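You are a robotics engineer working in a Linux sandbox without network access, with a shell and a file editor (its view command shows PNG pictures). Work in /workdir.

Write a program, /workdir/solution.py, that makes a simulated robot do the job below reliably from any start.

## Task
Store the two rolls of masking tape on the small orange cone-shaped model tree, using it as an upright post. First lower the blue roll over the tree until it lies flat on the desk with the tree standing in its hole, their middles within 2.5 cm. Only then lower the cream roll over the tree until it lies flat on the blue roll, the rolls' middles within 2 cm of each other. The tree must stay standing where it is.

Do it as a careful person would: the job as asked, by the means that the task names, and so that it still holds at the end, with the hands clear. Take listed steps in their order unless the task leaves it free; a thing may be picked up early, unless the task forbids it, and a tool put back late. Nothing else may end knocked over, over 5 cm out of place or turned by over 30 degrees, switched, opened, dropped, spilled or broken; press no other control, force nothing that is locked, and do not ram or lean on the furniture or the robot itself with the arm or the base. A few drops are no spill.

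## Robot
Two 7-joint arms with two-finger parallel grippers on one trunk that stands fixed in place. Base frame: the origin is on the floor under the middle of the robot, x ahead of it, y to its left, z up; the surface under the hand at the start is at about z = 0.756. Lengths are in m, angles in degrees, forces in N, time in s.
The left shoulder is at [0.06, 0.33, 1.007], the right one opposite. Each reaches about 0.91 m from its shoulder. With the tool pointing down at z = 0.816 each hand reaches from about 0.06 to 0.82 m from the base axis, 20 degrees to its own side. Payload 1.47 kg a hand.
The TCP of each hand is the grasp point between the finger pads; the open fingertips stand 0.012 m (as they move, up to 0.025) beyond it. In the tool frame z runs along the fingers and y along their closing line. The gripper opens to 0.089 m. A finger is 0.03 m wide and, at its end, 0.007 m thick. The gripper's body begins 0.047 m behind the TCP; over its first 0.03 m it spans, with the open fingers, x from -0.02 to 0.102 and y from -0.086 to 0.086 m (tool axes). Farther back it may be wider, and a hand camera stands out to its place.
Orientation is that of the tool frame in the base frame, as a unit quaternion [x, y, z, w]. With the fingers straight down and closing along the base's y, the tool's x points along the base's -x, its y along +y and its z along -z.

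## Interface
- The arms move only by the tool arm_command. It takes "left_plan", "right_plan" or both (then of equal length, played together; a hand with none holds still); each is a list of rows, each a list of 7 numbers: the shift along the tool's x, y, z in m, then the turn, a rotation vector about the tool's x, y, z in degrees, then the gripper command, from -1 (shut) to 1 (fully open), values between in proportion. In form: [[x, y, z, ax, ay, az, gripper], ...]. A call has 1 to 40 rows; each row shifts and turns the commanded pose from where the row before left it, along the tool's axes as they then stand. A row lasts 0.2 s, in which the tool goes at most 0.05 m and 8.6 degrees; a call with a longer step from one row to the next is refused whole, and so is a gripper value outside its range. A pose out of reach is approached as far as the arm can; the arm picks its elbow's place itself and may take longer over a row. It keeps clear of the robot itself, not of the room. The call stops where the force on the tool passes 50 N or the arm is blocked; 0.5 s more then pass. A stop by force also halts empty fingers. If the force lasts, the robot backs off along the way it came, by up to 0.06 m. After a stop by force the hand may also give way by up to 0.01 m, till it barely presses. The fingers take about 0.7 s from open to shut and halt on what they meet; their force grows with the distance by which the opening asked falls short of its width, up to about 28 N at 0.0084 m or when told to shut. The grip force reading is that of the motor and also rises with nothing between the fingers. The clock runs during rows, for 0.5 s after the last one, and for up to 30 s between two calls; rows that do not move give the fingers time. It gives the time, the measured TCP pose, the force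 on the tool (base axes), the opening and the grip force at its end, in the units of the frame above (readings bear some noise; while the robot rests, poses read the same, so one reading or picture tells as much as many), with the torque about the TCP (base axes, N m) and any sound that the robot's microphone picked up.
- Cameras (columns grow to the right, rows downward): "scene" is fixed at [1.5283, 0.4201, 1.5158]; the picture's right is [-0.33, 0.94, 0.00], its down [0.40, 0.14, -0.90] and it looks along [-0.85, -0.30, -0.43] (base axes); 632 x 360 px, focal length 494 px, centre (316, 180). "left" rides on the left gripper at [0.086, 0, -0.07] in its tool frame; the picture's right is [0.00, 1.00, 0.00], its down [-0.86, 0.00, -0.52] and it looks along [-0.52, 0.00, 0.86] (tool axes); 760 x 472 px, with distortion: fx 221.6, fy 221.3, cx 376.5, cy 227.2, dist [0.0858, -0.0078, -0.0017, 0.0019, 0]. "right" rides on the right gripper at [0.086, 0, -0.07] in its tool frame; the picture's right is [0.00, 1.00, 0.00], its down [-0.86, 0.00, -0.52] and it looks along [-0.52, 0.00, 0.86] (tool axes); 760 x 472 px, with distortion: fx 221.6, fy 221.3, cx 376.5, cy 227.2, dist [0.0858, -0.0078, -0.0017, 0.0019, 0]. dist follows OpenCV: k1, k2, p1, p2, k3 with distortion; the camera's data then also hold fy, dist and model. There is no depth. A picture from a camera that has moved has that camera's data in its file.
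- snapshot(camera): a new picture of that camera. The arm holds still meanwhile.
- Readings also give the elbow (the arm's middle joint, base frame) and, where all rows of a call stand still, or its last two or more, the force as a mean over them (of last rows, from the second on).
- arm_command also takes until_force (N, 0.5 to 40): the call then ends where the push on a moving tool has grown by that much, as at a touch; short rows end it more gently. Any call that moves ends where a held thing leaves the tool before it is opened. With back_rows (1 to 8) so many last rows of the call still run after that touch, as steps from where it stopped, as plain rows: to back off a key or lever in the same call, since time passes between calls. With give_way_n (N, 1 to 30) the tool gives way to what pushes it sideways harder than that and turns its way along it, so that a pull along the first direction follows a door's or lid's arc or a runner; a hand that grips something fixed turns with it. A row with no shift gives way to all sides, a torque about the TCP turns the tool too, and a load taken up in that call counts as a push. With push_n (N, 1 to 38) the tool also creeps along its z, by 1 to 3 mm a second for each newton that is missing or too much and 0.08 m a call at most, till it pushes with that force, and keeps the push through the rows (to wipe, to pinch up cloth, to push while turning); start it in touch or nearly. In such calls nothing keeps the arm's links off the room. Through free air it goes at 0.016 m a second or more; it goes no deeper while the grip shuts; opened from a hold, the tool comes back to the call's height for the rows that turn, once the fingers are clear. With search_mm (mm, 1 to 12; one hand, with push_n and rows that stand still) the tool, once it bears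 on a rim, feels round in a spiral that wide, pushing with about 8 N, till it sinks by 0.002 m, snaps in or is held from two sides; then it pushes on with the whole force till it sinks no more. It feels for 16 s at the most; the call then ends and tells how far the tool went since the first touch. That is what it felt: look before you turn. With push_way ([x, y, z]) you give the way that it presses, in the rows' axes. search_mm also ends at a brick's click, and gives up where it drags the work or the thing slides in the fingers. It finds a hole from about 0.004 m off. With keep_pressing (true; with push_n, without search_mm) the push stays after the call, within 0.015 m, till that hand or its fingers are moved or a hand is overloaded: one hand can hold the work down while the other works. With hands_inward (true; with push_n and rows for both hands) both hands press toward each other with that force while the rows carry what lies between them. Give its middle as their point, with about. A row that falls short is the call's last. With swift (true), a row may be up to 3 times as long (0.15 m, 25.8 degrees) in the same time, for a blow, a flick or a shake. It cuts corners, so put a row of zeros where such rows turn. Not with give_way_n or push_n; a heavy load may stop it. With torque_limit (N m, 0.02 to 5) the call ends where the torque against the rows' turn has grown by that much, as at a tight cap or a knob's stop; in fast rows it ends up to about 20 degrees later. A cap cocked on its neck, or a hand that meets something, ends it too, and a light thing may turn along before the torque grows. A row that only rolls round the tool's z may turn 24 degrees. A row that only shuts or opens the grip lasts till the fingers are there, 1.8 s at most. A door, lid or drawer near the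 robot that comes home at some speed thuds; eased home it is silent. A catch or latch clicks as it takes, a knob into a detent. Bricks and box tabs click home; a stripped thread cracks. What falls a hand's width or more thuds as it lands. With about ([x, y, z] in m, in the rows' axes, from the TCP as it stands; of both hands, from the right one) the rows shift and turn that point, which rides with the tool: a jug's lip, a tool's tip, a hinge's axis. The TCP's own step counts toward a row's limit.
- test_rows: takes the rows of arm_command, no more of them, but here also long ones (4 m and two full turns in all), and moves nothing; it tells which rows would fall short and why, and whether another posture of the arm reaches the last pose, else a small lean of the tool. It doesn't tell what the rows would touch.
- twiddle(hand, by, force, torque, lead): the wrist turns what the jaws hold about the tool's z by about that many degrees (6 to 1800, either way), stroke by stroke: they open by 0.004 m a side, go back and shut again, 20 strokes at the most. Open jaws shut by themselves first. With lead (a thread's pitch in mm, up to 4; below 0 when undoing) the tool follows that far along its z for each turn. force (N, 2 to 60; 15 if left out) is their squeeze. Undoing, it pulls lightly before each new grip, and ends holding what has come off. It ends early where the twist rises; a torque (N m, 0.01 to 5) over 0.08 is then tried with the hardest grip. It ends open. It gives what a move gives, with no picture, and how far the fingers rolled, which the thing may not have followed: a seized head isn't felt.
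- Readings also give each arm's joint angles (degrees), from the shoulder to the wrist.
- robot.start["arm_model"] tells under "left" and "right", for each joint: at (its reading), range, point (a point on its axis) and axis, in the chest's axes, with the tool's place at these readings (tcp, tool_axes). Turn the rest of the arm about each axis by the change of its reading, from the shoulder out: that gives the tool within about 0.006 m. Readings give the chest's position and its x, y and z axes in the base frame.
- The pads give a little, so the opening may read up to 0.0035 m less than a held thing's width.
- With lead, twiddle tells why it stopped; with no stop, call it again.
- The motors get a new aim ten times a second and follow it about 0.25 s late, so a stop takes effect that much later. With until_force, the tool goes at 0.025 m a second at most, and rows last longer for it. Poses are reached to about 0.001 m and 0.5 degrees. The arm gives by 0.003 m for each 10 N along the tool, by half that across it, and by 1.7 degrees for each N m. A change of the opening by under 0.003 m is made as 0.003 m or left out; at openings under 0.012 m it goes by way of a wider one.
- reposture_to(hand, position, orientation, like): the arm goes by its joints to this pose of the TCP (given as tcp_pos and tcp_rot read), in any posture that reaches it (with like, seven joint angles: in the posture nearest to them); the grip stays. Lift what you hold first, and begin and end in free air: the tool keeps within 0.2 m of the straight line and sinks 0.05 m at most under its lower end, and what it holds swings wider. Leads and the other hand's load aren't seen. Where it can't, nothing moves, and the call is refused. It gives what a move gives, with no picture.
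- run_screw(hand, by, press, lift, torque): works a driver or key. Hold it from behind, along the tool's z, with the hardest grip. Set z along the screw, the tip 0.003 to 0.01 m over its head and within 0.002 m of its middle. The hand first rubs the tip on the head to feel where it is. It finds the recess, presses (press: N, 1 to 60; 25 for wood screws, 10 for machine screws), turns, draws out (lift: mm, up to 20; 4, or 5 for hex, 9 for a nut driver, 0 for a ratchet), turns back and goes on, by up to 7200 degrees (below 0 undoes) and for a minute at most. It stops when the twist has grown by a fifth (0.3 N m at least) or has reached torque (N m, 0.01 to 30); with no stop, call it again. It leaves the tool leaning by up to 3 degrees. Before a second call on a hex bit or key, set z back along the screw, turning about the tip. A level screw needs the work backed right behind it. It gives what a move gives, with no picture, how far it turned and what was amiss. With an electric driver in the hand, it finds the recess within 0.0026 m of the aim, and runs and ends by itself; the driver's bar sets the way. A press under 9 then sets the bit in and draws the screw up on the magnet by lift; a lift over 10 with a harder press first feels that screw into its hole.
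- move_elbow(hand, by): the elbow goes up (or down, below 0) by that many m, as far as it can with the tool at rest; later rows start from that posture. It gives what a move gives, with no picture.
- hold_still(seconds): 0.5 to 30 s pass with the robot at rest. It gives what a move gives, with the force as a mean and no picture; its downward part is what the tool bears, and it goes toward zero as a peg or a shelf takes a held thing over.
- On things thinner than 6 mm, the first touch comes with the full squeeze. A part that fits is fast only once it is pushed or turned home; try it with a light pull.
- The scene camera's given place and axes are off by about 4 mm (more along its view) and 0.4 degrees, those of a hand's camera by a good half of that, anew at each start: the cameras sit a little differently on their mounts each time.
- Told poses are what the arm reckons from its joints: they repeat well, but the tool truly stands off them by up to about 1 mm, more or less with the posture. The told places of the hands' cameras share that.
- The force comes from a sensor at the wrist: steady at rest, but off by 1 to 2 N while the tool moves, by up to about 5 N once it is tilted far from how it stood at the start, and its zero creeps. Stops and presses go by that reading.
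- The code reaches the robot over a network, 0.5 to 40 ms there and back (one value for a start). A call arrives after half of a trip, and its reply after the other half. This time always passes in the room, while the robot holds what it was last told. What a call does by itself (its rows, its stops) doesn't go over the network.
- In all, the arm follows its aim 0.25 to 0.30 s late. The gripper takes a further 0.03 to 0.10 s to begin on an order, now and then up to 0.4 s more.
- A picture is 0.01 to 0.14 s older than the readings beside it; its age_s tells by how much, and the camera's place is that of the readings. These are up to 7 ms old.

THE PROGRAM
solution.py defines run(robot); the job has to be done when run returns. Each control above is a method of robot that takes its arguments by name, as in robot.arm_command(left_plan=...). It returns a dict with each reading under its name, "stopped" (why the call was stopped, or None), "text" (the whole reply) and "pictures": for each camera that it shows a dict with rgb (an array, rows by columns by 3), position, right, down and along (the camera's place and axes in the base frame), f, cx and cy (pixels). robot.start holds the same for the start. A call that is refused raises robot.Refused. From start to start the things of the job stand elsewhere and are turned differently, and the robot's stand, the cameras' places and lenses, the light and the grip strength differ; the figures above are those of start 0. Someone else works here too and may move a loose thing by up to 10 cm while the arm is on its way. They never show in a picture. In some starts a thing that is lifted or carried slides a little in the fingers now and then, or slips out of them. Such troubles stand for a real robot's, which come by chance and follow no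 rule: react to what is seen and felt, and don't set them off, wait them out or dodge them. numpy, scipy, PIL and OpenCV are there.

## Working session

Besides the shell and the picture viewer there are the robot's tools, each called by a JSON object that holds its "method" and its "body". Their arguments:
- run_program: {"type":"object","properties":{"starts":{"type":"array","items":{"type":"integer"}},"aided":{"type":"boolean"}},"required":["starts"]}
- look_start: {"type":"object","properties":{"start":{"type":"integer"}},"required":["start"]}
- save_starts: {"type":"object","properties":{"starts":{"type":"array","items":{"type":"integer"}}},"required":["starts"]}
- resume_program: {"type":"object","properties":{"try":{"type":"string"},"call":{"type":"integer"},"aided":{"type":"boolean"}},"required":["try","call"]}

Start 0 reads:
t: 0.0
left_tcp_pos: [0.4265, 0.1819, 1.0346]
left_tcp_rot: [-0.001, 1.0, 0.0, 0.001]
left_contact_force: [0.0, 0.0, 0.0]
left_torque: [0.0, 0.0, 0.0]
left_opening: 0.0888
left_grip_force: 0.1
left_joint angles: [39.1, -16.8, -14.9, 122.4, -4.5, 73.8, -153.9]
left_elbow: [0.0399, 0.3631, 1.3021]
right_tcp_pos: [0.3936, -0.2424, 1.0443]
right_tcp_rot: [-0.001, 1.0, -0.002, 0.0]
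right_contact_force: [0.0, 0.0, 0.0]
right_torque: [0.0, 0.0, 0.0]
right_opening: 0.0888
right_grip_force: 0.1
right_joint angles: [75.1, -40.8, -43.9, 127.7, -27.2, 84.9, -138.4]
right_elbow: [0.0528, -0.497, 1.2541]
chest position: [0.0002, -0.0002, 1.0071]
chest axes: [[1.0, 0.0004, 0.0], [-0.0004, 1.0, 0.0], [0.0, 0.0, 1.0]]
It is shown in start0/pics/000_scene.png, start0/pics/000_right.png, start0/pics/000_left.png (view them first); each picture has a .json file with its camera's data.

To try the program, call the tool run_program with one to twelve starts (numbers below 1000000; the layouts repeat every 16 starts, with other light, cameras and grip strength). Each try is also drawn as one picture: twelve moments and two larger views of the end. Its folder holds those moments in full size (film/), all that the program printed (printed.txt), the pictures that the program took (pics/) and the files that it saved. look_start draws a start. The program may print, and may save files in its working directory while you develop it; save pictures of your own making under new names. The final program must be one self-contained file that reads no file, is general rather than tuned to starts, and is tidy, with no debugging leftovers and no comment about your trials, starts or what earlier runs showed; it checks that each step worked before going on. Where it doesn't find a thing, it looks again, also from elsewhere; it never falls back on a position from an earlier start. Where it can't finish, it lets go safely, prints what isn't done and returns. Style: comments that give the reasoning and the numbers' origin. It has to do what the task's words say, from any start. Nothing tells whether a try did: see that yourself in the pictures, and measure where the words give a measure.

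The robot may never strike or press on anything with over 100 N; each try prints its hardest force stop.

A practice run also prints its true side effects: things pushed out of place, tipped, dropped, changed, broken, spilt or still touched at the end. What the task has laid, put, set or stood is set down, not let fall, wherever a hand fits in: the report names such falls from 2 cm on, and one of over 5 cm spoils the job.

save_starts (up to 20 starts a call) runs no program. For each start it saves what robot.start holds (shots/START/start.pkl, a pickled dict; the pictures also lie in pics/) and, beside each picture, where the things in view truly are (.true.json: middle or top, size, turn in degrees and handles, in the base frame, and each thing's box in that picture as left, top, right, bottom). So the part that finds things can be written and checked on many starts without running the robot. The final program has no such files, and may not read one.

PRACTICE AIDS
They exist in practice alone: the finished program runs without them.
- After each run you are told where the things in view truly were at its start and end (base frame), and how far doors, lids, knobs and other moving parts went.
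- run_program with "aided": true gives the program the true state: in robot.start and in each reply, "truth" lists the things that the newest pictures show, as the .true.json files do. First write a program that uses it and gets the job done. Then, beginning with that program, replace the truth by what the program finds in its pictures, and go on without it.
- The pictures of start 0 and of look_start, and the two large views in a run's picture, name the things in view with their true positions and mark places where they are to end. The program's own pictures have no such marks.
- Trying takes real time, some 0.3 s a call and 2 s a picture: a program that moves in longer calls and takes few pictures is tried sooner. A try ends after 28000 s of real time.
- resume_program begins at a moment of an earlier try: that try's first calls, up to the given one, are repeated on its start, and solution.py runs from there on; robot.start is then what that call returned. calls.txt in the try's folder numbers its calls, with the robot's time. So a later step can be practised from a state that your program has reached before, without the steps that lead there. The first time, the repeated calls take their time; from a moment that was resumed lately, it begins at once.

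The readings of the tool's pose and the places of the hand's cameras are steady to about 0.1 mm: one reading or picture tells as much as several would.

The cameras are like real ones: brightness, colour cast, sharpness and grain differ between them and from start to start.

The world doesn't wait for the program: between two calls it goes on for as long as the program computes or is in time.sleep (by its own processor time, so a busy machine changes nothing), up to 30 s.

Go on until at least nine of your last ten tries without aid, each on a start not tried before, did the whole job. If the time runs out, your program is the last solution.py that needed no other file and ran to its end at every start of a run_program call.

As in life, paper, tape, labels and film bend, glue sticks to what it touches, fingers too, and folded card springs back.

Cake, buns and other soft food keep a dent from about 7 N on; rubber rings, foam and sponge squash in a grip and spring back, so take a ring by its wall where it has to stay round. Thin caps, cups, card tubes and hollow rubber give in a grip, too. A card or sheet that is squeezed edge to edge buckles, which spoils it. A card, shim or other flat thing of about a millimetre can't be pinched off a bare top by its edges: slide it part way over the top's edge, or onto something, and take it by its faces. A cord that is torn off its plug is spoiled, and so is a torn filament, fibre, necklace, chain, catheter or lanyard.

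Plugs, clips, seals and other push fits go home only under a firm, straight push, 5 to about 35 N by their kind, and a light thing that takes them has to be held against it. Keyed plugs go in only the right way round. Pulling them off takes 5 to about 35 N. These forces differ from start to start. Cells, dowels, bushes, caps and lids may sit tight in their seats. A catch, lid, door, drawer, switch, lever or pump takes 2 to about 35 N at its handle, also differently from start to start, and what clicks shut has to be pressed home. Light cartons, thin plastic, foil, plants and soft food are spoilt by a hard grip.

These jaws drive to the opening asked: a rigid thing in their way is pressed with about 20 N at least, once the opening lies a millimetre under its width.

```bash
cd /workdir && ls -laR . | head -50 && cat start0/pics/*.json; nproc; python3 -c "import cv2, scipy, numpy; print(cv2.__version__, scipy.__version__, numpy.__version__)"
```

```text
.:
total 16
drwxr-xr-x  4 agent agent 4096 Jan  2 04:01 .
drwxr-xr-x 22 root  root  4096 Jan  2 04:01 ..
drwxr-xr-x  2 agent agent 4096 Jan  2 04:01 pics
drwxr-xr-x  3 agent agent 4096 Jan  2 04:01 start0

./pics:
total 8
drwxr-xr-x 2 agent agent 4096 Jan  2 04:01 .
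drwxr-xr-x 4 agent agent 4096 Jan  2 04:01 ..

./start0:
total 12
drwxr-xr-x 3 agent agent 4096 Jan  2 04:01 .
drwxr-xr-x 4 agent agent 4096 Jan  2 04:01 ..
drwxr-xr-x 2 agent agent 4096 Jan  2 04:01 pics

./start0/pics:
total 1456
drwxr-xr-x 2 agent agent   4096 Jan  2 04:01 .
drwxr-xr-x 3 agent agent   4096 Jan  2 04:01 ..
-rw-r--r-- 1 agent agent    271 Jan  1  1970 000_left.json
-rw-r--r-- 1 agent agent 521837 Jan  1  1970 000_left.png
-rw-r--r-- 1 agent agent    274 Jan  1  1970 000_right.json
-rw-r--r-- 1 agent agent 539432 Jan  1  1970 000_right.png
-rw-r--r-- 1 agent agent    197 Jan  1  1970 000_scene.json
-rw-r--r-- 1 agent agent 402825 Jan  1  1970 000_scene.png
{"position": [0.3388, 0.1812, 1.1048], "right": [-0.0018, 1.0, 0.0013], "down": [0.8569, 0.0009, 0.5155], "along": [0.5155, 0.002, -0.857], "f": 221.6, "cx": 376.5, "cy": 227.2, "fy": 221.3, "dist": [0.0858, -0.0078, -0.0017, 0.0019, 0], "model": "radial", "age_s": 0.05}{"position": [0.3073, -0.2429, 1.1141], "right": [-0.0009, 1.0, -0.0017], "down": [0.857, 0.0016, 0.5152], "along": [0.5152, -0.001, -0.857], "f": 221.6, "cx": 376.5, "cy": 227.2, "fy": 221.3, "dist": [0.0858, -0.0078, -0.0017, 0.0019, 0], "model": "radial", "age_s": 0.019}{"position": [1.5283, 0.4201, 1.5158], "right": [-0.3331, 0.9429, 0.0], "down": [0.4032, 0.1424, -0.904], "along": [-0.8524, -0.3011, -0.4276], "f": 494.5, "cx": 316.0, "cy": 180.0, "age_s": 0.024}2
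4.12.0 1.16.1 2.3.5
```

View /workdir/start0/pics/000_scene.png

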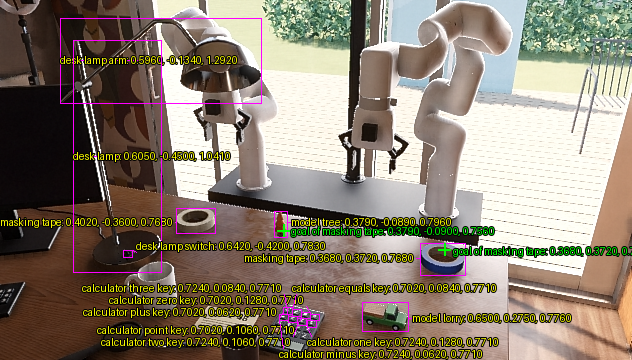

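View /workdir/start0/pics/000_right.png

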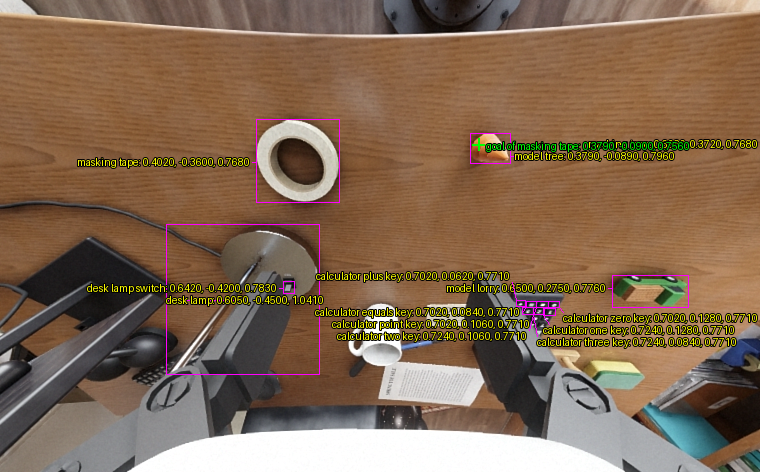

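View /workdir/start0/pics/000_left.png

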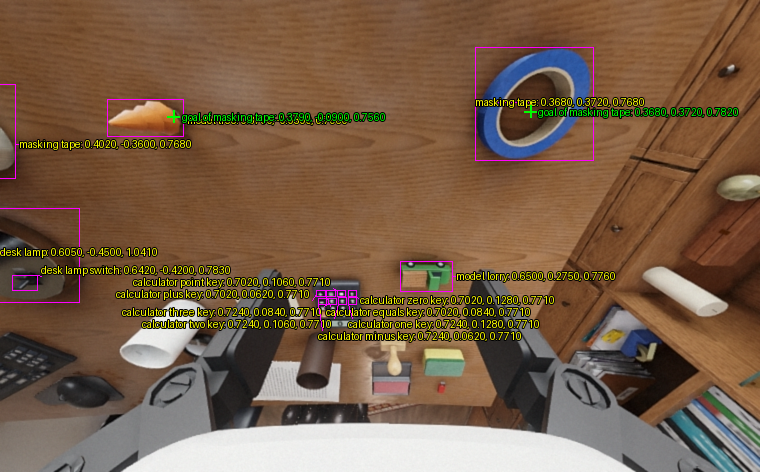

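{"method": "save_starts", "body": {"starts": [0,1,2,3,4,5,6,7,8,9,10,11,12,13,14,15]}}

```text
shots/0: start.pkl, pics/000_scene.true.json, pics/000_right.true.json, pics/000_left.true.json
shots/1: start.pkl, pics/000_scene.true.json, pics/000_right.true.json, pics/000_left.true.json
shots/2: start.pkl, pics/000_scene.true.json, pics/000_right.true.json, pics/000_left.true.json
shots/3: start.pkl, pics/000_scene.true.json, pics/000_right.true.json, pics/000_left.true.json
shots/4: start.pkl, pics/000_scene.true.json, pics/000_right.true.json, pics/000_left.true.json
shots/5: start.pkl, pics/000_scene.true.json, pics/000_right.true.json, pics/000_left.true.json
shots/6: start.pkl, pics/000_scene.true.json, pics/000_right.true.json, pics/000_left.true.json
shots/7: start.pkl, pics/000_scene.true.json, pics/000_right.true.json, pics/000_left.true.json
shots/8: start.pkl, pics/000_scene.true.json, pics/000_right.true.json, pics/000_left.true.json
shots/9: start.pkl, pics/000_scene.true.json, pics/000_right.true.json, pics/000_left.true.json
shots/10: start.pkl, pics/000_scene.true.json, pics/000_right.true.json, pics/000_left.true.json
shots/11: start.pkl, pics/000_scene.true.json, pics/000_right.true.json, pics/000_left.true.json
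shots/12: start.pkl, pics/000_scene.true.json, pics/000_right.true.json, pics/000_left.true.json
shots/13: start.pkl, pics/000_scene.true.json, pics/000_right.true.json, pics/000_left.true.json
shots/14: start.pkl, pics/000_scene.true.json, pics/000_right.true.json, pics/000_left.true.json
shots/15: start.pkl, pics/000_scene.true.json, pics/000_right.true.json, pics/000_left.true.json
```

```bash
cd /workdir && ls -R shots/0 && cat shots/0/pics/000_scene.true.json | head -c 5000; echo; python3 -c "
import pickle
d=pickle.load(open('shots/0/start.pkl','rb'))
for k,v in d.items():
    if k=='pictures':
        for c,p in v.items(): print(c,{a:(b if a!='rgb' else b.shape) for a,b in p.items()})
    else: print(k,v)
"
```

```text
shots/0:
pics
start.pkl

shots/0/pics:
000_left.json
000_left.png
000_left.true.json
000_right.json
000_right.png
000_right.true.json
000_scene.json
000_scene.png
000_scene.true.json
{"time_s": 0.0, "things": [{"name": "masking tape", "centre": [0.368, 0.372, 0.768], "size": [0.112, 0.112, 0.025], "yaw": -1.0, "tilt": 0, "foot_top_z": [0.756, 0.781], "box": [420, 243, 465, 275]}, {"name": "desk window side", "top": [0.38, -0.01, 0.756], "size": [1.1, 0.25], "yaw": 90.0}, {"name": "masking tape", "centre": [0.402, -0.36, 0.768], "size": [0.112, 0.112, 0.025], "yaw": -82.0, "tilt": 0, "foot_top_z": [0.756, 0.781], "box": [176, 208, 215, 233]}, {"name": "model tree", "centre": [0.379, -0.089, 0.796], "size": [0.037, 0.038, 0.08], "yaw": 90.0, "tilt": 0, "foot_top_z": [0.756, 0.836], "box": [274, 211, 287, 237]}, {"name": "desk lamp arm", "centre": [0.596, -0.134, 1.292], "handles": [[0.619, -0.33, 1.328]], "moves": "turns", "axis": [-1.0, 0.0, 0.0], "pivot": [0.605, -0.485, 1.224], "now": 0.1, "shut_open": [-15.0, 35.0], "box": [60, 18, 261, 103]}, {"name":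 "model lorry", "centre": [0.65, 0.275, 0.776], "size": [0.095, 0.044, 0.041], "yaw": 90.0, "tilt": 0, "foot_top_z": [0.756, 0.797], "box": [362, 302, 408, 331]}, {"name": "calculator zero key", "centre": [0.702, 0.128, 0.771], "handles": [[0.702, 0.128, 0.773]], "moves": "slides", "axis": [0.0, 0.0, -1.0], "now": -0.0, "shut_open": [0.0, 0.002], "box": [310, 314, 319, 320]}, {"name": "desk lamp", "centre": [0.605, -0.45, 1.041], "size": [0.176, 0.176, 0.57], "yaw": 90.0, "tilt": 0, "foot_top_z": [0.756, 1.326], "box": [73, 40, 161, 272]}, {"name": "calculator point key", "centre": [0.702, 0.106, 0.771], "handles": [[0.702, 0.106, 0.773]], "moves": "slides", "axis": [0.0, 0.0, -1.0], "now": -0.0, "shut_open": [0.0, 0.002], "box": [301, 312, 310, 318]}, {"name": "calculator equals key", "centre": [0.702, 0.084, 0.771], "handles": [[0.702, 0.084, 0.773]], "moves": "slides", "axis": [0.0, 0.0, -1.0], "now": -0.0, "shut_open": [0.0, 0.002], "box": [292, 309, 301, 316]}, {"name": "calculator plus key", "centre": [0.702, 0.062, 0.771], "handles": [[0.702, 0.062, 0.773]], "moves": "slides", "axis": [0.0, 0.0, -1.0], "now": -0.0, "shut_open": [0.0, 0.002], "box": [283, 307, 292, 314]}, {"name": "calculator one key", "centre": [0.724, 0.128, 0.771], "handles": [[0.724, 0.128, 0.773]], "moves": "slides", "axis": [0.0, 0.0, -1.0], "now": -0.0, "shut_open": [0.0, 0.002], "box": [307, 320, 316, 327]}, {"name": "desk lamp switch", "centre": [0.642, -0.42, 0.783], "handles": [[0.645, -0.42, 0.792]], "moves": "turns", "axis": [0.0, -1.0, 0.0], "pivot": [0.64, -0.42, 0.778], "now": -0.0, "shut_open": [0.0, 40.0], "box": [123, 250, 132, 257]}, {"name": "calculator two key", "centre": [0.724, 0.106, 0.771], "handles": [[0.724, 0.106, 0.773]], "moves": "slides", "axis": [0.0, 0.0, -1.0], "now":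 -0.0, "shut_open": [0.0, 0.002], "box": [297, 318, 306, 325]}, {"name": "calculator three key", "centre": [0.724, 0.084, 0.771], "handles": [[0.724, 0.084, 0.773]], "moves": "slides", "axis": [0.0, 0.0, -1.0], "now": -0.0, "shut_open": [0.0, 0.002], "box": [288, 316, 297, 322]}, {"name": "calculator minus key", "centre": [0.724, 0.062, 0.771], "handles": [[0.724, 0.062, 0.773]], "moves": "slides", "axis": [0.0, 0.0, -1.0], "now": -0.0, "shut_open": [0.0, 0.002], "box": [279, 314, 288, 320]}]}
stopped None
text t: 0.0
left_tcp_pos: [0.4265, 0.1819, 1.0346]
left_tcp_rot: [-0.001, 1.0, 0.0, 0.001]
left_contact_force: [0.0, 0.0, 0.0]
left_torque: [0.0, 0.0, 0.0]
left_opening: 0.0888
left_grip_force: 0.1
left_joint angles: [39.1, -16.8, -14.9, 122.4, -4.5, 73.8, -153.9]
left_elbow: [0.0399, 0.3631, 1.3021]
right_tcp_pos: [0.3936, -0.2424, 1.0443]
right_tcp_rot: [-0.001, 1.0, -0.002, 0.0]
right_contact_force: [0.0, 0.0, 0.0]
right_torque: [0.0, 0.0, 0.0]
right_opening: 0.0888
right_grip_force: 0.1
right_joint angles: [75.1, -40.8, -43.9, 127.7, -27.2, 84.9, -138.4]
right_elbow: [0.0528, -0.497, 1.2541]
chest position: [0.0002, -0.0002, 1.0071]
chest axes: [[1.0, 0.0004, 0.0], [-0.0004, 1.0, 0.0], [0.0, 0.0, 1.0]]
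t 0.0
left_tcp_pos [0.4265, 0.1819, 1.0346]
left_tcp_rot [-0.001, 1.0, 0.0, 0.001]
left_contact_force [0.0, 0.0, 0.0]
left_torque [0.0, 0.0, 0.0]
left_opening 0.0888
left_grip_force 0.1
left_joint angles [39.1, -16.8, -14.9, 122.4, -4.5, 73.8, -153.9]
left_elbow [0.0399, 0.3631, 1.3021]
right_tcp_pos [0.3936, -0.2424, 1.0443]
right_tcp_rot [-0.001, 1.0, -0.002, 0.0]
right_contact_force [0.0, 0.0, 0.0]
right_torque [0.0, 0.0, 0.0]
right_opening 0.0888
right_grip_force 0.1
right_joint angles [75.1, -40.8, -43.9, 127.7, -27.2, 84.9, -138.4]
right_elbow [0.0528, -0.497, 1.2541]
chest position [0.0002, -0.0002, 1.0071]
chest axes [[1.0, 0.0004, 0.0], [-0.0004, 1.0, 0.0], [0.0, 0.0, 1.0]]
scene {'position': array([1.5283, 0.4201, 1.5158]), 'right': array([-0.3331,  0.9429,  0.    ]), 'down': array([ 0.4032,  0.1424, -0.904 ]), 'along': array([-0.8524, -0.3011, -0.4276]), 'f': 494.5, 'cx': 316.0, 'cy': 180.0, 'age_s': 0.024, 'rgb': (360, 632, 3)}
right {'position': array([ 0.3073, -0.2429,  1.1141]), 'right': array([-9.0e-04,  1.0e+00, -1.7e-03]), 'down': array([0.857 , 0.0016, 0.5152]), 'along': array([ 0.5152, -0.001 , -0.857 ]), 'f': 221.6, 'cx': 376.5, 'cy': 227.2, 'fy': 221.3, 'dist': array([ 0.0858, -0.0078, -0.0017,  0.0019,  0.    ]), 'model': 'radial', 'age_s': 0.019, 'rgb': (472, 760, 3)}
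left {'position': array([0.3388, 0.1812, 1.1048]), 'right': array([-0.0018,  1.    ,  0.0013]), 'down': array([0.8569, 0.0009, 0.5155]), 'along': array([ 0.5155,  0.002 , -0.857 ]), 'f': 221.6, 'cx': 376.5, 'cy': 227.2, 'fy': 221.3, 'dist': array([ 0.0858, -0.0078, -0.0017,  0.0019,  0.    ]), 'model': 'radial', 'age_s': 0.05, 'rgb': (472, 760, 3)}
arm_model {'left': {'at': [39.05, -16.82, -14.88, 122.45, -4.47, 73.84, -153.9], 'range': [[-175.0, 175.0], [-116.0, 118.0], [-175.0, 175.0], [-3.0, 181.0], [-175.0, 175.0], [-95.0, 178.0], [-175.0, 175.0]], 'point': [[0.06, 0.33, 0.0], [0.06, 0.33, 0.0], [-0.0058, 0.3834, 0.2805], [0.0404, 0.3633, 0.2951], [0.358, 0.215, 0.2743], [0.358, 0.215, 0.2743], [0.4264, 0.1816, 0.1774]], 'axis': [[0.0, 0.0, -1.0], [0.63, 0.7766, 0.0], [0.2247, -0.1823, -0.9572], [0.418, 0.9054, -0.0743], [-0.8634, 0.4213, 0.2776], [0.4387, 0.8986, 0.0005], [-0.0009, -0.0001, 1.0]], 'slides': [False, False, False, False, False, False, False], 'tcp': [0.4265, 0.1817, 0.0276], 'tool_axes': [[-1.0, -0.0014, -0.0009], [-0.0014, 1.0, 0.0001], [0.0009, 0.0001, -1.0]]}, 'right': {'at': [75.07, -40.76, -43.94, 127.66, -27.19, 84.88, -138.45], 'range': [[-175.0, 175.0], [-116.0, 118.0], [-175.0, 175.0], [-3.0, 181.0], [-175.0, 175.0], [-95.0, 178.0], [-175.0, 175.0]], 'point': [[0.06, -0.33, 0.0], [0.06, -0.33, 0.0], [0.0107, -0.5148, 0.2219], [0.0533, -0.4966, 0.2466], [0.3365, -0.2923, 0.2843], [0.3365, -0.2923, 0.2843], [0.3933, -0.2421, 0.1872]], 'axis': [[0.0, 0.0, 1.0], [-0.9662, 0.2577, 0.0], [-0.1682, -0.6308, 0.7575], [-0.5604, 0.6934, 0.453], [0.7448, 0.6611, -0.0907], [-0.664, 0.7477, -0.0022], [0.0004, -0.0027, -1.0]], 'slides': [False, False, False, False, False, False, False], 'tcp': [0.3934, -0.2425, 0.0374], 'tool_axes': [[-1.0, -0.001, -0.0004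], [-0.001, 1.0, -0.0027], [0.0004, -0.0027, -1.0]]}}
```

```bash
cd /workdir && python3 -c "
import pickle,json,numpy as np
from PIL import Image
for s in range(16):
    d=pickle.load(open(f'shots/{s}/start.pkl','rb'))
    th={}
    for c in ['scene','left','right']:
        for t in json.load(open(f'shots/{s}/pics/000_{c}.true.json'))['things']:
            if 'key' in t['name']: continue
            th[(t['name'],tuple(t.get('centre',t.get('top'))))]=t
    print('start',s,'L',d['left_tcp_pos'],d['left_tcp_rot'],'R',d['right_tcp_pos'],d['right_tcp_rot'], d['chest position'], d['pictures']['scene']['position'])
    for k,t in sorted(th.items()): print('   ',k,t.get('size'),t.get('yaw'),t.get('foot_top_z'))
for c in ['scene','left','right']:
    ims=[pickle.load(open(f'shots/{s}/start.pkl','rb'))['pictures'][c]['rgb'] for s in range(16)]
    for h in range(2):
        rows=[np.hstack(ims[h*8+i*2:h*8+i*2+2]) for i in range(4)]
        Image.fromarray(np.vstack(rows)).save(f'/tmp/m_{c}_{h}.png')
"
```

```text
start 0 L [0.4265, 0.1819, 1.0346] [-0.001, 1.0, 0.0, 0.001] R [0.3936, -0.2424, 1.0443] [-0.001, 1.0, -0.002, 0.0] [0.0002, -0.0002, 1.0071] [1.5283 0.4201 1.5158]
    ('desk lamp', (0.605, -0.45, 1.041)) [0.176, 0.176, 0.57] 90.0 [0.756, 1.326]
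    ('desk lamp arm', (0.596, -0.134, 1.292)) None None None
    ('desk lamp switch', (0.642, -0.42, 0.783)) None None None
    ('desk window side', (0.38, -0.01, 0.756)) [1.1, 0.25] 90.0 None
    ('masking tape', (0.368, 0.372, 0.768)) [0.112, 0.112, 0.025] -1.0 [0.756, 0.781]
    ('masking tape', (0.402, -0.36, 0.768)) [0.112, 0.112, 0.025] -82.0 [0.756, 0.781]
    ('model lorry', (0.65, 0.275, 0.776)) [0.095, 0.044, 0.041] 90.0 [0.756, 0.797]
    ('model tree', (0.379, -0.089, 0.796)) [0.037, 0.038, 0.08] 90.0 [0.756, 0.836]
start 1 L [0.3905, 0.2483, 1.0966] [-0.002, 1.0, -0.001, 0.0] R [0.437, -0.1536, 1.0496] [0.0, 1.0, 0.0, 0.001] [0.0, -0.0002, 1.0069] [ 0.925  -0.7853  1.3117]
    ('desk lamp', (0.605, -0.45, 1.041)) [0.176, 0.176, 0.57] 90.0 [0.756, 1.326]
    ('desk lamp arm', (0.596, -0.134, 1.292)) None None None
    ('desk lamp switch', (0.642, -0.42, 0.783)) None None None
    ('desk window side', (0.38, -0.01, 0.756)) [1.1, 0.25] 90.0 None
    ('index card', (0.765, -0.06, 0.757)) [0.127, 0.076, 0.002] 94.0 [0.756, 0.758]
    ('masking tape', (0.316, 0.182, 0.768)) [0.112, 0.112, 0.025] -46.0 [0.756, 0.781]
    ('masking tape', (0.413, -0.142, 0.768)) [0.112, 0.112, 0.025] 138.0 [0.756, 0.781]
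    ('model tree', (0.459, 0.107, 0.796)) [0.037, 0.038, 0.08] 90.0 [0.756, 0.836]
    ('mug', (0.77, -0.25, 0.803)) [0.116, 0.078, 0.095] -70.0 [0.756, 0.851]
start 2 L [0.3919, 0.5067, 1.0698] [-0.001, 1.0, -0.001, 0.0] R [0.3895, 0.0406, 1.0925] [0.0, 1.0, 0.0, 0.0] [0.0001, 0.0003, 1.0069] [ 1.2018 -0.298   1.25  ]
    ('desk lamp arm', (0.546, -0.084, 1.292)) None None None
    ('desk window side', (0.33, 0.04, 0.756)) [1.1, 0.25] 90.0 None
    ('masking tape', (0.372, 0.371, 0.768)) [0.112, 0.112, 0.025] -80.0 [0.756, 0.781]
    ('masking tape', (0.377, -0.006, 0.768)) [0.112, 0.112, 0.025] -118.0 [0.756, 0.781]
    ('model lorry', (0.6, 0.468, 0.776)) [0.095, 0.044, 0.041] 90.0 [0.756, 0.797]
    ('model tree', (0.284, 0.184, 0.796)) [0.037, 0.038, 0.08] 90.0 [0.756, 0.836]
start 3 L [0.3601, 0.1541, 1.1101] [0.0, 1.0, 0.0, 0.0] R [0.3728, -0.1192, 1.1071] [0.0, 1.0, 0.0, 0.001] [0.0001, 0.0001, 1.007] [ 1.2325 -0.6205  1.1269]
    ('desk window side', (0.43, -0.01, 0.756)) [1.1, 0.25] 90.0 None
    ('masking tape', (0.463, 0.249, 0.768)) [0.112, 0.112, 0.025] -99.0 [0.756, 0.781]
    ('masking tape', (0.557, -0.212, 0.768)) [0.112, 0.112, 0.025] -151.0 [0.756, 0.781]
    ('model tree', (0.41, 0.06, 0.796)) [0.037, 0.038, 0.08] 90.0 [0.756, 0.836]
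start 4 L [0.3354, 0.2021, 1.1219] [0.0, 1.0, 0.0, 0.0] R [0.4431, -0.1352, 1.058] [0.0, 1.0, 0.0, 0.0] [0.0001, 0.0001, 1.0069] [0.9809 0.7558 1.1193]
    ('desk lamp arm', (0.596, -0.184, 1.292)) None None None
    ('desk window side', (0.38, -0.06, 0.756)) [1.1, 0.25] 90.0 None
    ('index card', (0.765, -0.11, 0.757)) [0.127, 0.076, 0.002] 94.0 [0.756, 0.758]
    ('masking tape', (0.419, -0.124, 0.768)) [0.112, 0.112, 0.025] 13.0 [0.756, 0.781]
    ('masking tape', (0.429, 0.373, 0.768)) [0.112, 0.112, 0.025] -85.0 [0.756, 0.781]
    ('model tree', (0.464, 0.015, 0.796)) [0.037, 0.038, 0.08] 90.0 [0.756, 0.836]
    ('mug', (0.77, -0.3, 0.803)) [0.116, 0.078, 0.095] -70.0 [0.756, 0.851]
start 5 L [0.439, 0.1463, 1.0411] [-0.001, 1.0, 0.0, 0.0] R [0.4085, -0.2179, 1.0924] [0.0, 1.0, 0.0, 0.0] [-0.0, -0.0, 1.007] [ 1.1344 -0.6156  1.3648]
    ('desk lamp arm', (0.646, -0.134, 1.292)) None None None
    ('desk window side', (0.43, -0.01, 0.756)) [1.1, 0.25] 90.0 None
    ('masking tape', (0.366, -0.329, 0.768)) [0.112, 0.112, 0.025] 119.0 [0.756, 0.781]
    ('masking tape', (0.56, 0.0, 0.768)) [0.112, 0.112, 0.025] -125.0 [0.756, 0.781]
    ('model lorry', (0.7, 0.229, 0.776)) [0.095, 0.044, 0.041] 90.0 [0.756, 0.797]
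    ('model tree', (0.387, 0.113, 0.796)) [0.037, 0.038, 0.08] 90.0 [0.756, 0.836]
start 6 L [0.3926, 0.4998, 1.1222] [-0.001, 1.0, 0.001, 0.002] R [0.4625, 0.0135, 1.0778] [0.0, 1.0, 0.0, 0.0] [-0.0, 0.0, 1.007] [0.8704 0.8942 1.1519]
    ('desk lamp arm', (0.646, -0.134, 1.292)) None None None
    ('desk window side', (0.43, -0.01, 0.756)) [1.1, 0.25] 90.0 None
    ('masking tape', (0.409, 0.031, 0.768)) [0.112, 0.112, 0.025] 167.0 [0.756, 0.781]
    ('masking tape', (0.436, 0.385, 0.768)) [0.112, 0.112, 0.025] 50.0 [0.756, 0.781]
    ('model tree', (0.474, 0.208, 0.796)) [0.037, 0.038, 0.08] 90.0 [0.756, 0.836]
start 7 L [0.4593, 0.4466, 1.0359] [0.0, 1.0, 0.0, 0.0] R [0.4628, -0.0121, 1.1091] [0.0, 1.0, 0.0, 0.0] [0.0, -0.0, 1.0069] [1.3011 0.0375 1.3628]
    ('desk lamp arm', (0.596, -0.134, 1.292)) None None None
    ('desk window side', (0.38, -0.01, 0.756)) [1.1, 0.25] 90.0 None
    ('masking tape', (0.474, 0.339, 0.768)) [0.112, 0.112, 0.025] 61.0 [0.756, 0.781]
    ('masking tape', (0.489, -0.033, 0.768)) [0.112, 0.112, 0.025] 123.0 [0.756, 0.781]
    ('model lorry', (0.65, 0.484, 0.776)) [0.095, 0.044, 0.041] 90.0 [0.756, 0.797]
    ('model tree', (0.412, 0.199, 0.796)) [0.037, 0.038, 0.08] 90.0 [0.756, 0.836]
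start 8 L [0.3316, 0.323, 1.1213] [-0.001, 1.0, 0.0, 0.0] R [0.3922, -0.0121, 1.0328] [0.0, 1.0, 0.0, 0.001] [0.0, -0.0001, 1.007] [ 1.1729 -0.4901  1.1867]
    ('desk lamp arm', (0.546, -0.134, 1.292)) None None None
    ('desk window side', (0.33, -0.01, 0.756)) [1.1, 0.25] 90.0 None
    ('masking tape', (0.334, -0.096, 0.768)) [0.112, 0.112, 0.025] -97.0 [0.756, 0.781]
    ('masking tape', (0.39, 0.418, 0.768)) [0.112, 0.112, 0.025] -57.0 [0.756, 0.781]
    ('model tree', (0.385, 0.121, 0.796)) [0.037, 0.038, 0.08] 90.0 [0.756, 0.836]
start 9 L [0.3698, 0.1282, 1.0871] [0.0, 1.0, 0.0, 0.0] R [0.4035, -0.2262, 1.0523] [-0.001, 1.0, -0.001, 0.0] [-0.0, 0.0001, 1.007] [0.9138 0.7466 1.2918]
    ('desk lamp', (0.555, -0.45, 1.041)) [0.176, 0.176, 0.57] 90.0 [0.756, 1.326]
    ('desk lamp arm', (0.546, -0.134, 1.292)) None None None
    ('desk lamp switch', (0.592, -0.42, 0.783)) None None None
    ('desk window side', (0.33, -0.01, 0.756)) [1.1, 0.25] 90.0 None
    ('masking tape', (0.257, -0.345, 0.768)) [0.112, 0.112, 0.025] -110.0 [0.756, 0.781]
    ('masking tape', (0.41, 0.358, 0.768)) [0.112, 0.112, 0.025] -40.0 [0.756, 0.781]
    ('model lorry', (0.552, 0.31, 0.776)) [0.095, 0.044, 0.041] 90.0 [0.756, 0.797]
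    ('model tree', (0.373, -0.178, 0.796)) [0.037, 0.038, 0.08] 90.0 [0.756, 0.836]
    ('mug', (0.72, -0.25, 0.803)) [0.116, 0.078, 0.095] -70.0 [0.756, 0.851]
start 10 L [0.3956, 0.3589, 1.0606] [0.0, 1.0, -0.001, 0.001] R [0.3886, -0.0508, 1.0731] [-0.001, 1.0, 0.0, 0.0] [-0.0, -0.0001, 1.0071] [1.345  0.1437 1.1675]
    ('desk lamp arm', (0.596, -0.134, 1.292)) None None None
    ('desk window side', (0.38, -0.01, 0.756)) [1.1, 0.25] 90.0 None
    ('masking tape', (0.343, -0.107, 0.768)) [0.112, 0.112, 0.025] 137.0 [0.756, 0.781]
    ('masking tape', (0.488, 0.315, 0.768)) [0.112, 0.112, 0.025] 178.0 [0.756, 0.781]
    ('model lorry', (0.65, 0.492, 0.776)) [0.095, 0.044, 0.041] 90.0 [0.756, 0.797]
    ('model tree', (0.385, 0.104, 0.796)) [0.037, 0.038, 0.08] 90.0 [0.756, 0.836]
start 11 L [0.4628, 0.0129, 1.0854] [0.001, 1.0, 0.0, 0.001] R [0.3951, -0.4313, 1.0515] [0.0, 1.0, 0.0, 0.0] [-0.0, -0.0, 1.0072] [1.1914 0.4483 1.2587]
    ('desk lamp', (0.605, -0.5, 1.041)) [0.176, 0.176, 0.57] 90.0 [0.756, 1.326]
    ('desk lamp arm', (0.596, -0.184, 1.292)) None None None
    ('desk lamp switch', (0.642, -0.47, 0.783)) None None None
    ('desk window side', (0.38, -0.06, 0.756)) [1.1, 0.25] 90.0 None
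    ('masking tape', (0.366, -0.037, 0.768)) [0.112, 0.112, 0.025] 177.0 [0.756, 0.781]
    ('masking tape', (0.487, -0.192, 0.768)) [0.112, 0.112, 0.025] 33.0 [0.756, 0.781]
    ('model lorry', (0.65, 0.175, 0.776)) [0.095, 0.044, 0.041] 90.0 [0.756, 0.797]
    ('model tree', (0.315, -0.336, 0.796)) [0.037, 0.038, 0.08] 90.0 [0.756, 0.836]
start 12 L [0.414, 0.3686, 1.0152] [-0.001, 1.0, 0.002, 0.001] R [0.3884, -0.0464, 1.1008] [-0.001, 1.0, -0.001, 0.0] [-0.0, 0.0, 1.007] [ 1.3052 -0.2529  1.265 ]
    ('desk lamp arm', (0.596, -0.134, 1.292)) None None None
    ('desk window side', (0.38, -0.01, 0.756)) [1.1, 0.25] 90.0 None
    ('masking tape', (0.412, -0.114, 0.768)) [0.112, 0.112, 0.025] 53.0 [0.756, 0.781]
    ('masking tape', (0.474, 0.417, 0.768)) [0.112, 0.112, 0.025] -113.0 [0.756, 0.781]
    ('model lorry', (0.65, 0.427, 0.776)) [0.095, 0.044, 0.041] 90.0 [0.756, 0.797]
    ('model tree', (0.405, 0.142, 0.796)) [0.037, 0.038, 0.08] 90.0 [0.756, 0.836]
start 13 L [0.3757, 0.1089, 1.0793] [0.0, 1.0, 0.0, 0.0] R [0.3522, -0.1702, 1.1007] [-0.001, 1.0, 0.0, 0.0] [0.0002, -0.0001, 1.007] [0.8766 0.7619 1.3034]
    ('desk window side', (0.38, -0.06, 0.756)) [1.1, 0.25] 90.0 None
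    ('masking tape', (0.325, 0.298, 0.768)) [0.112, 0.112, 0.025] -171.0 [0.756, 0.781]
    ('masking tape', (0.462, -0.322, 0.768)) [0.112, 0.112, 0.025] 26.0 [0.756, 0.781]
    ('model lorry', (0.538, 0.26, 0.776)) [0.095, 0.044, 0.041] 90.0 [0.756, 0.797]
    ('model tree', (0.415, -0.006, 0.796)) [0.037, 0.038, 0.08] 90.0 [0.756, 0.836]
start 14 L [0.3801, 0.0909, 1.0755] [0.003, 1.0, 0.0, 0.0] R [0.3455, -0.1842, 1.1064] [0.0, 1.0, 0.001, 0.0] [-0.0001, -0.0, 1.007] [1.3302 0.3272 1.0999]
    ('desk lamp arm', (0.646, -0.184, 1.292)) None None None
    ('desk window side', (0.43, -0.06, 0.756)) [1.1, 0.25] 90.0 None
    ('masking tape', (0.411, -0.289, 0.768)) [0.112, 0.112, 0.025] 56.0 [0.756, 0.781]
    ('masking tape', (0.421, 0.229, 0.768)) [0.112, 0.112, 0.025] -59.0 [0.756, 0.781]
    ('model lorry', (0.578, 0.26, 0.776)) [0.095, 0.044, 0.041] 90.0 [0.756, 0.797]
    ('model tree', (0.394, -0.093, 0.796)) [0.037, 0.038, 0.08] 90.0 [0.756, 0.836]
start 15 L [0.3834, 0.5132, 1.1134] [0.001, 1.0, 0.0, 0.0] R [0.503, 0.0118, 1.0573] [0.0, 1.0, 0.0, 0.0] [0.0001, -0.0001, 1.0068] [ 1.1864 -0.4816  1.3182]
    ('desk lamp arm', (0.596, -0.134, 1.292)) None None None
    ('desk window side', (0.38, -0.01, 0.756)) [1.1, 0.25] 90.0 None
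    ('masking tape', (0.482, -0.018, 0.768)) [0.112, 0.112, 0.025] -102.0 [0.756, 0.781]
    ('masking tape', (0.505, 0.474, 0.768)) [0.112, 0.112, 0.025] -85.0 [0.756, 0.781]
    ('model tree', (0.319, 0.265, 0.796)) [0.037, 0.038, 0.08] 90.0 [0.756, 0.836]
```

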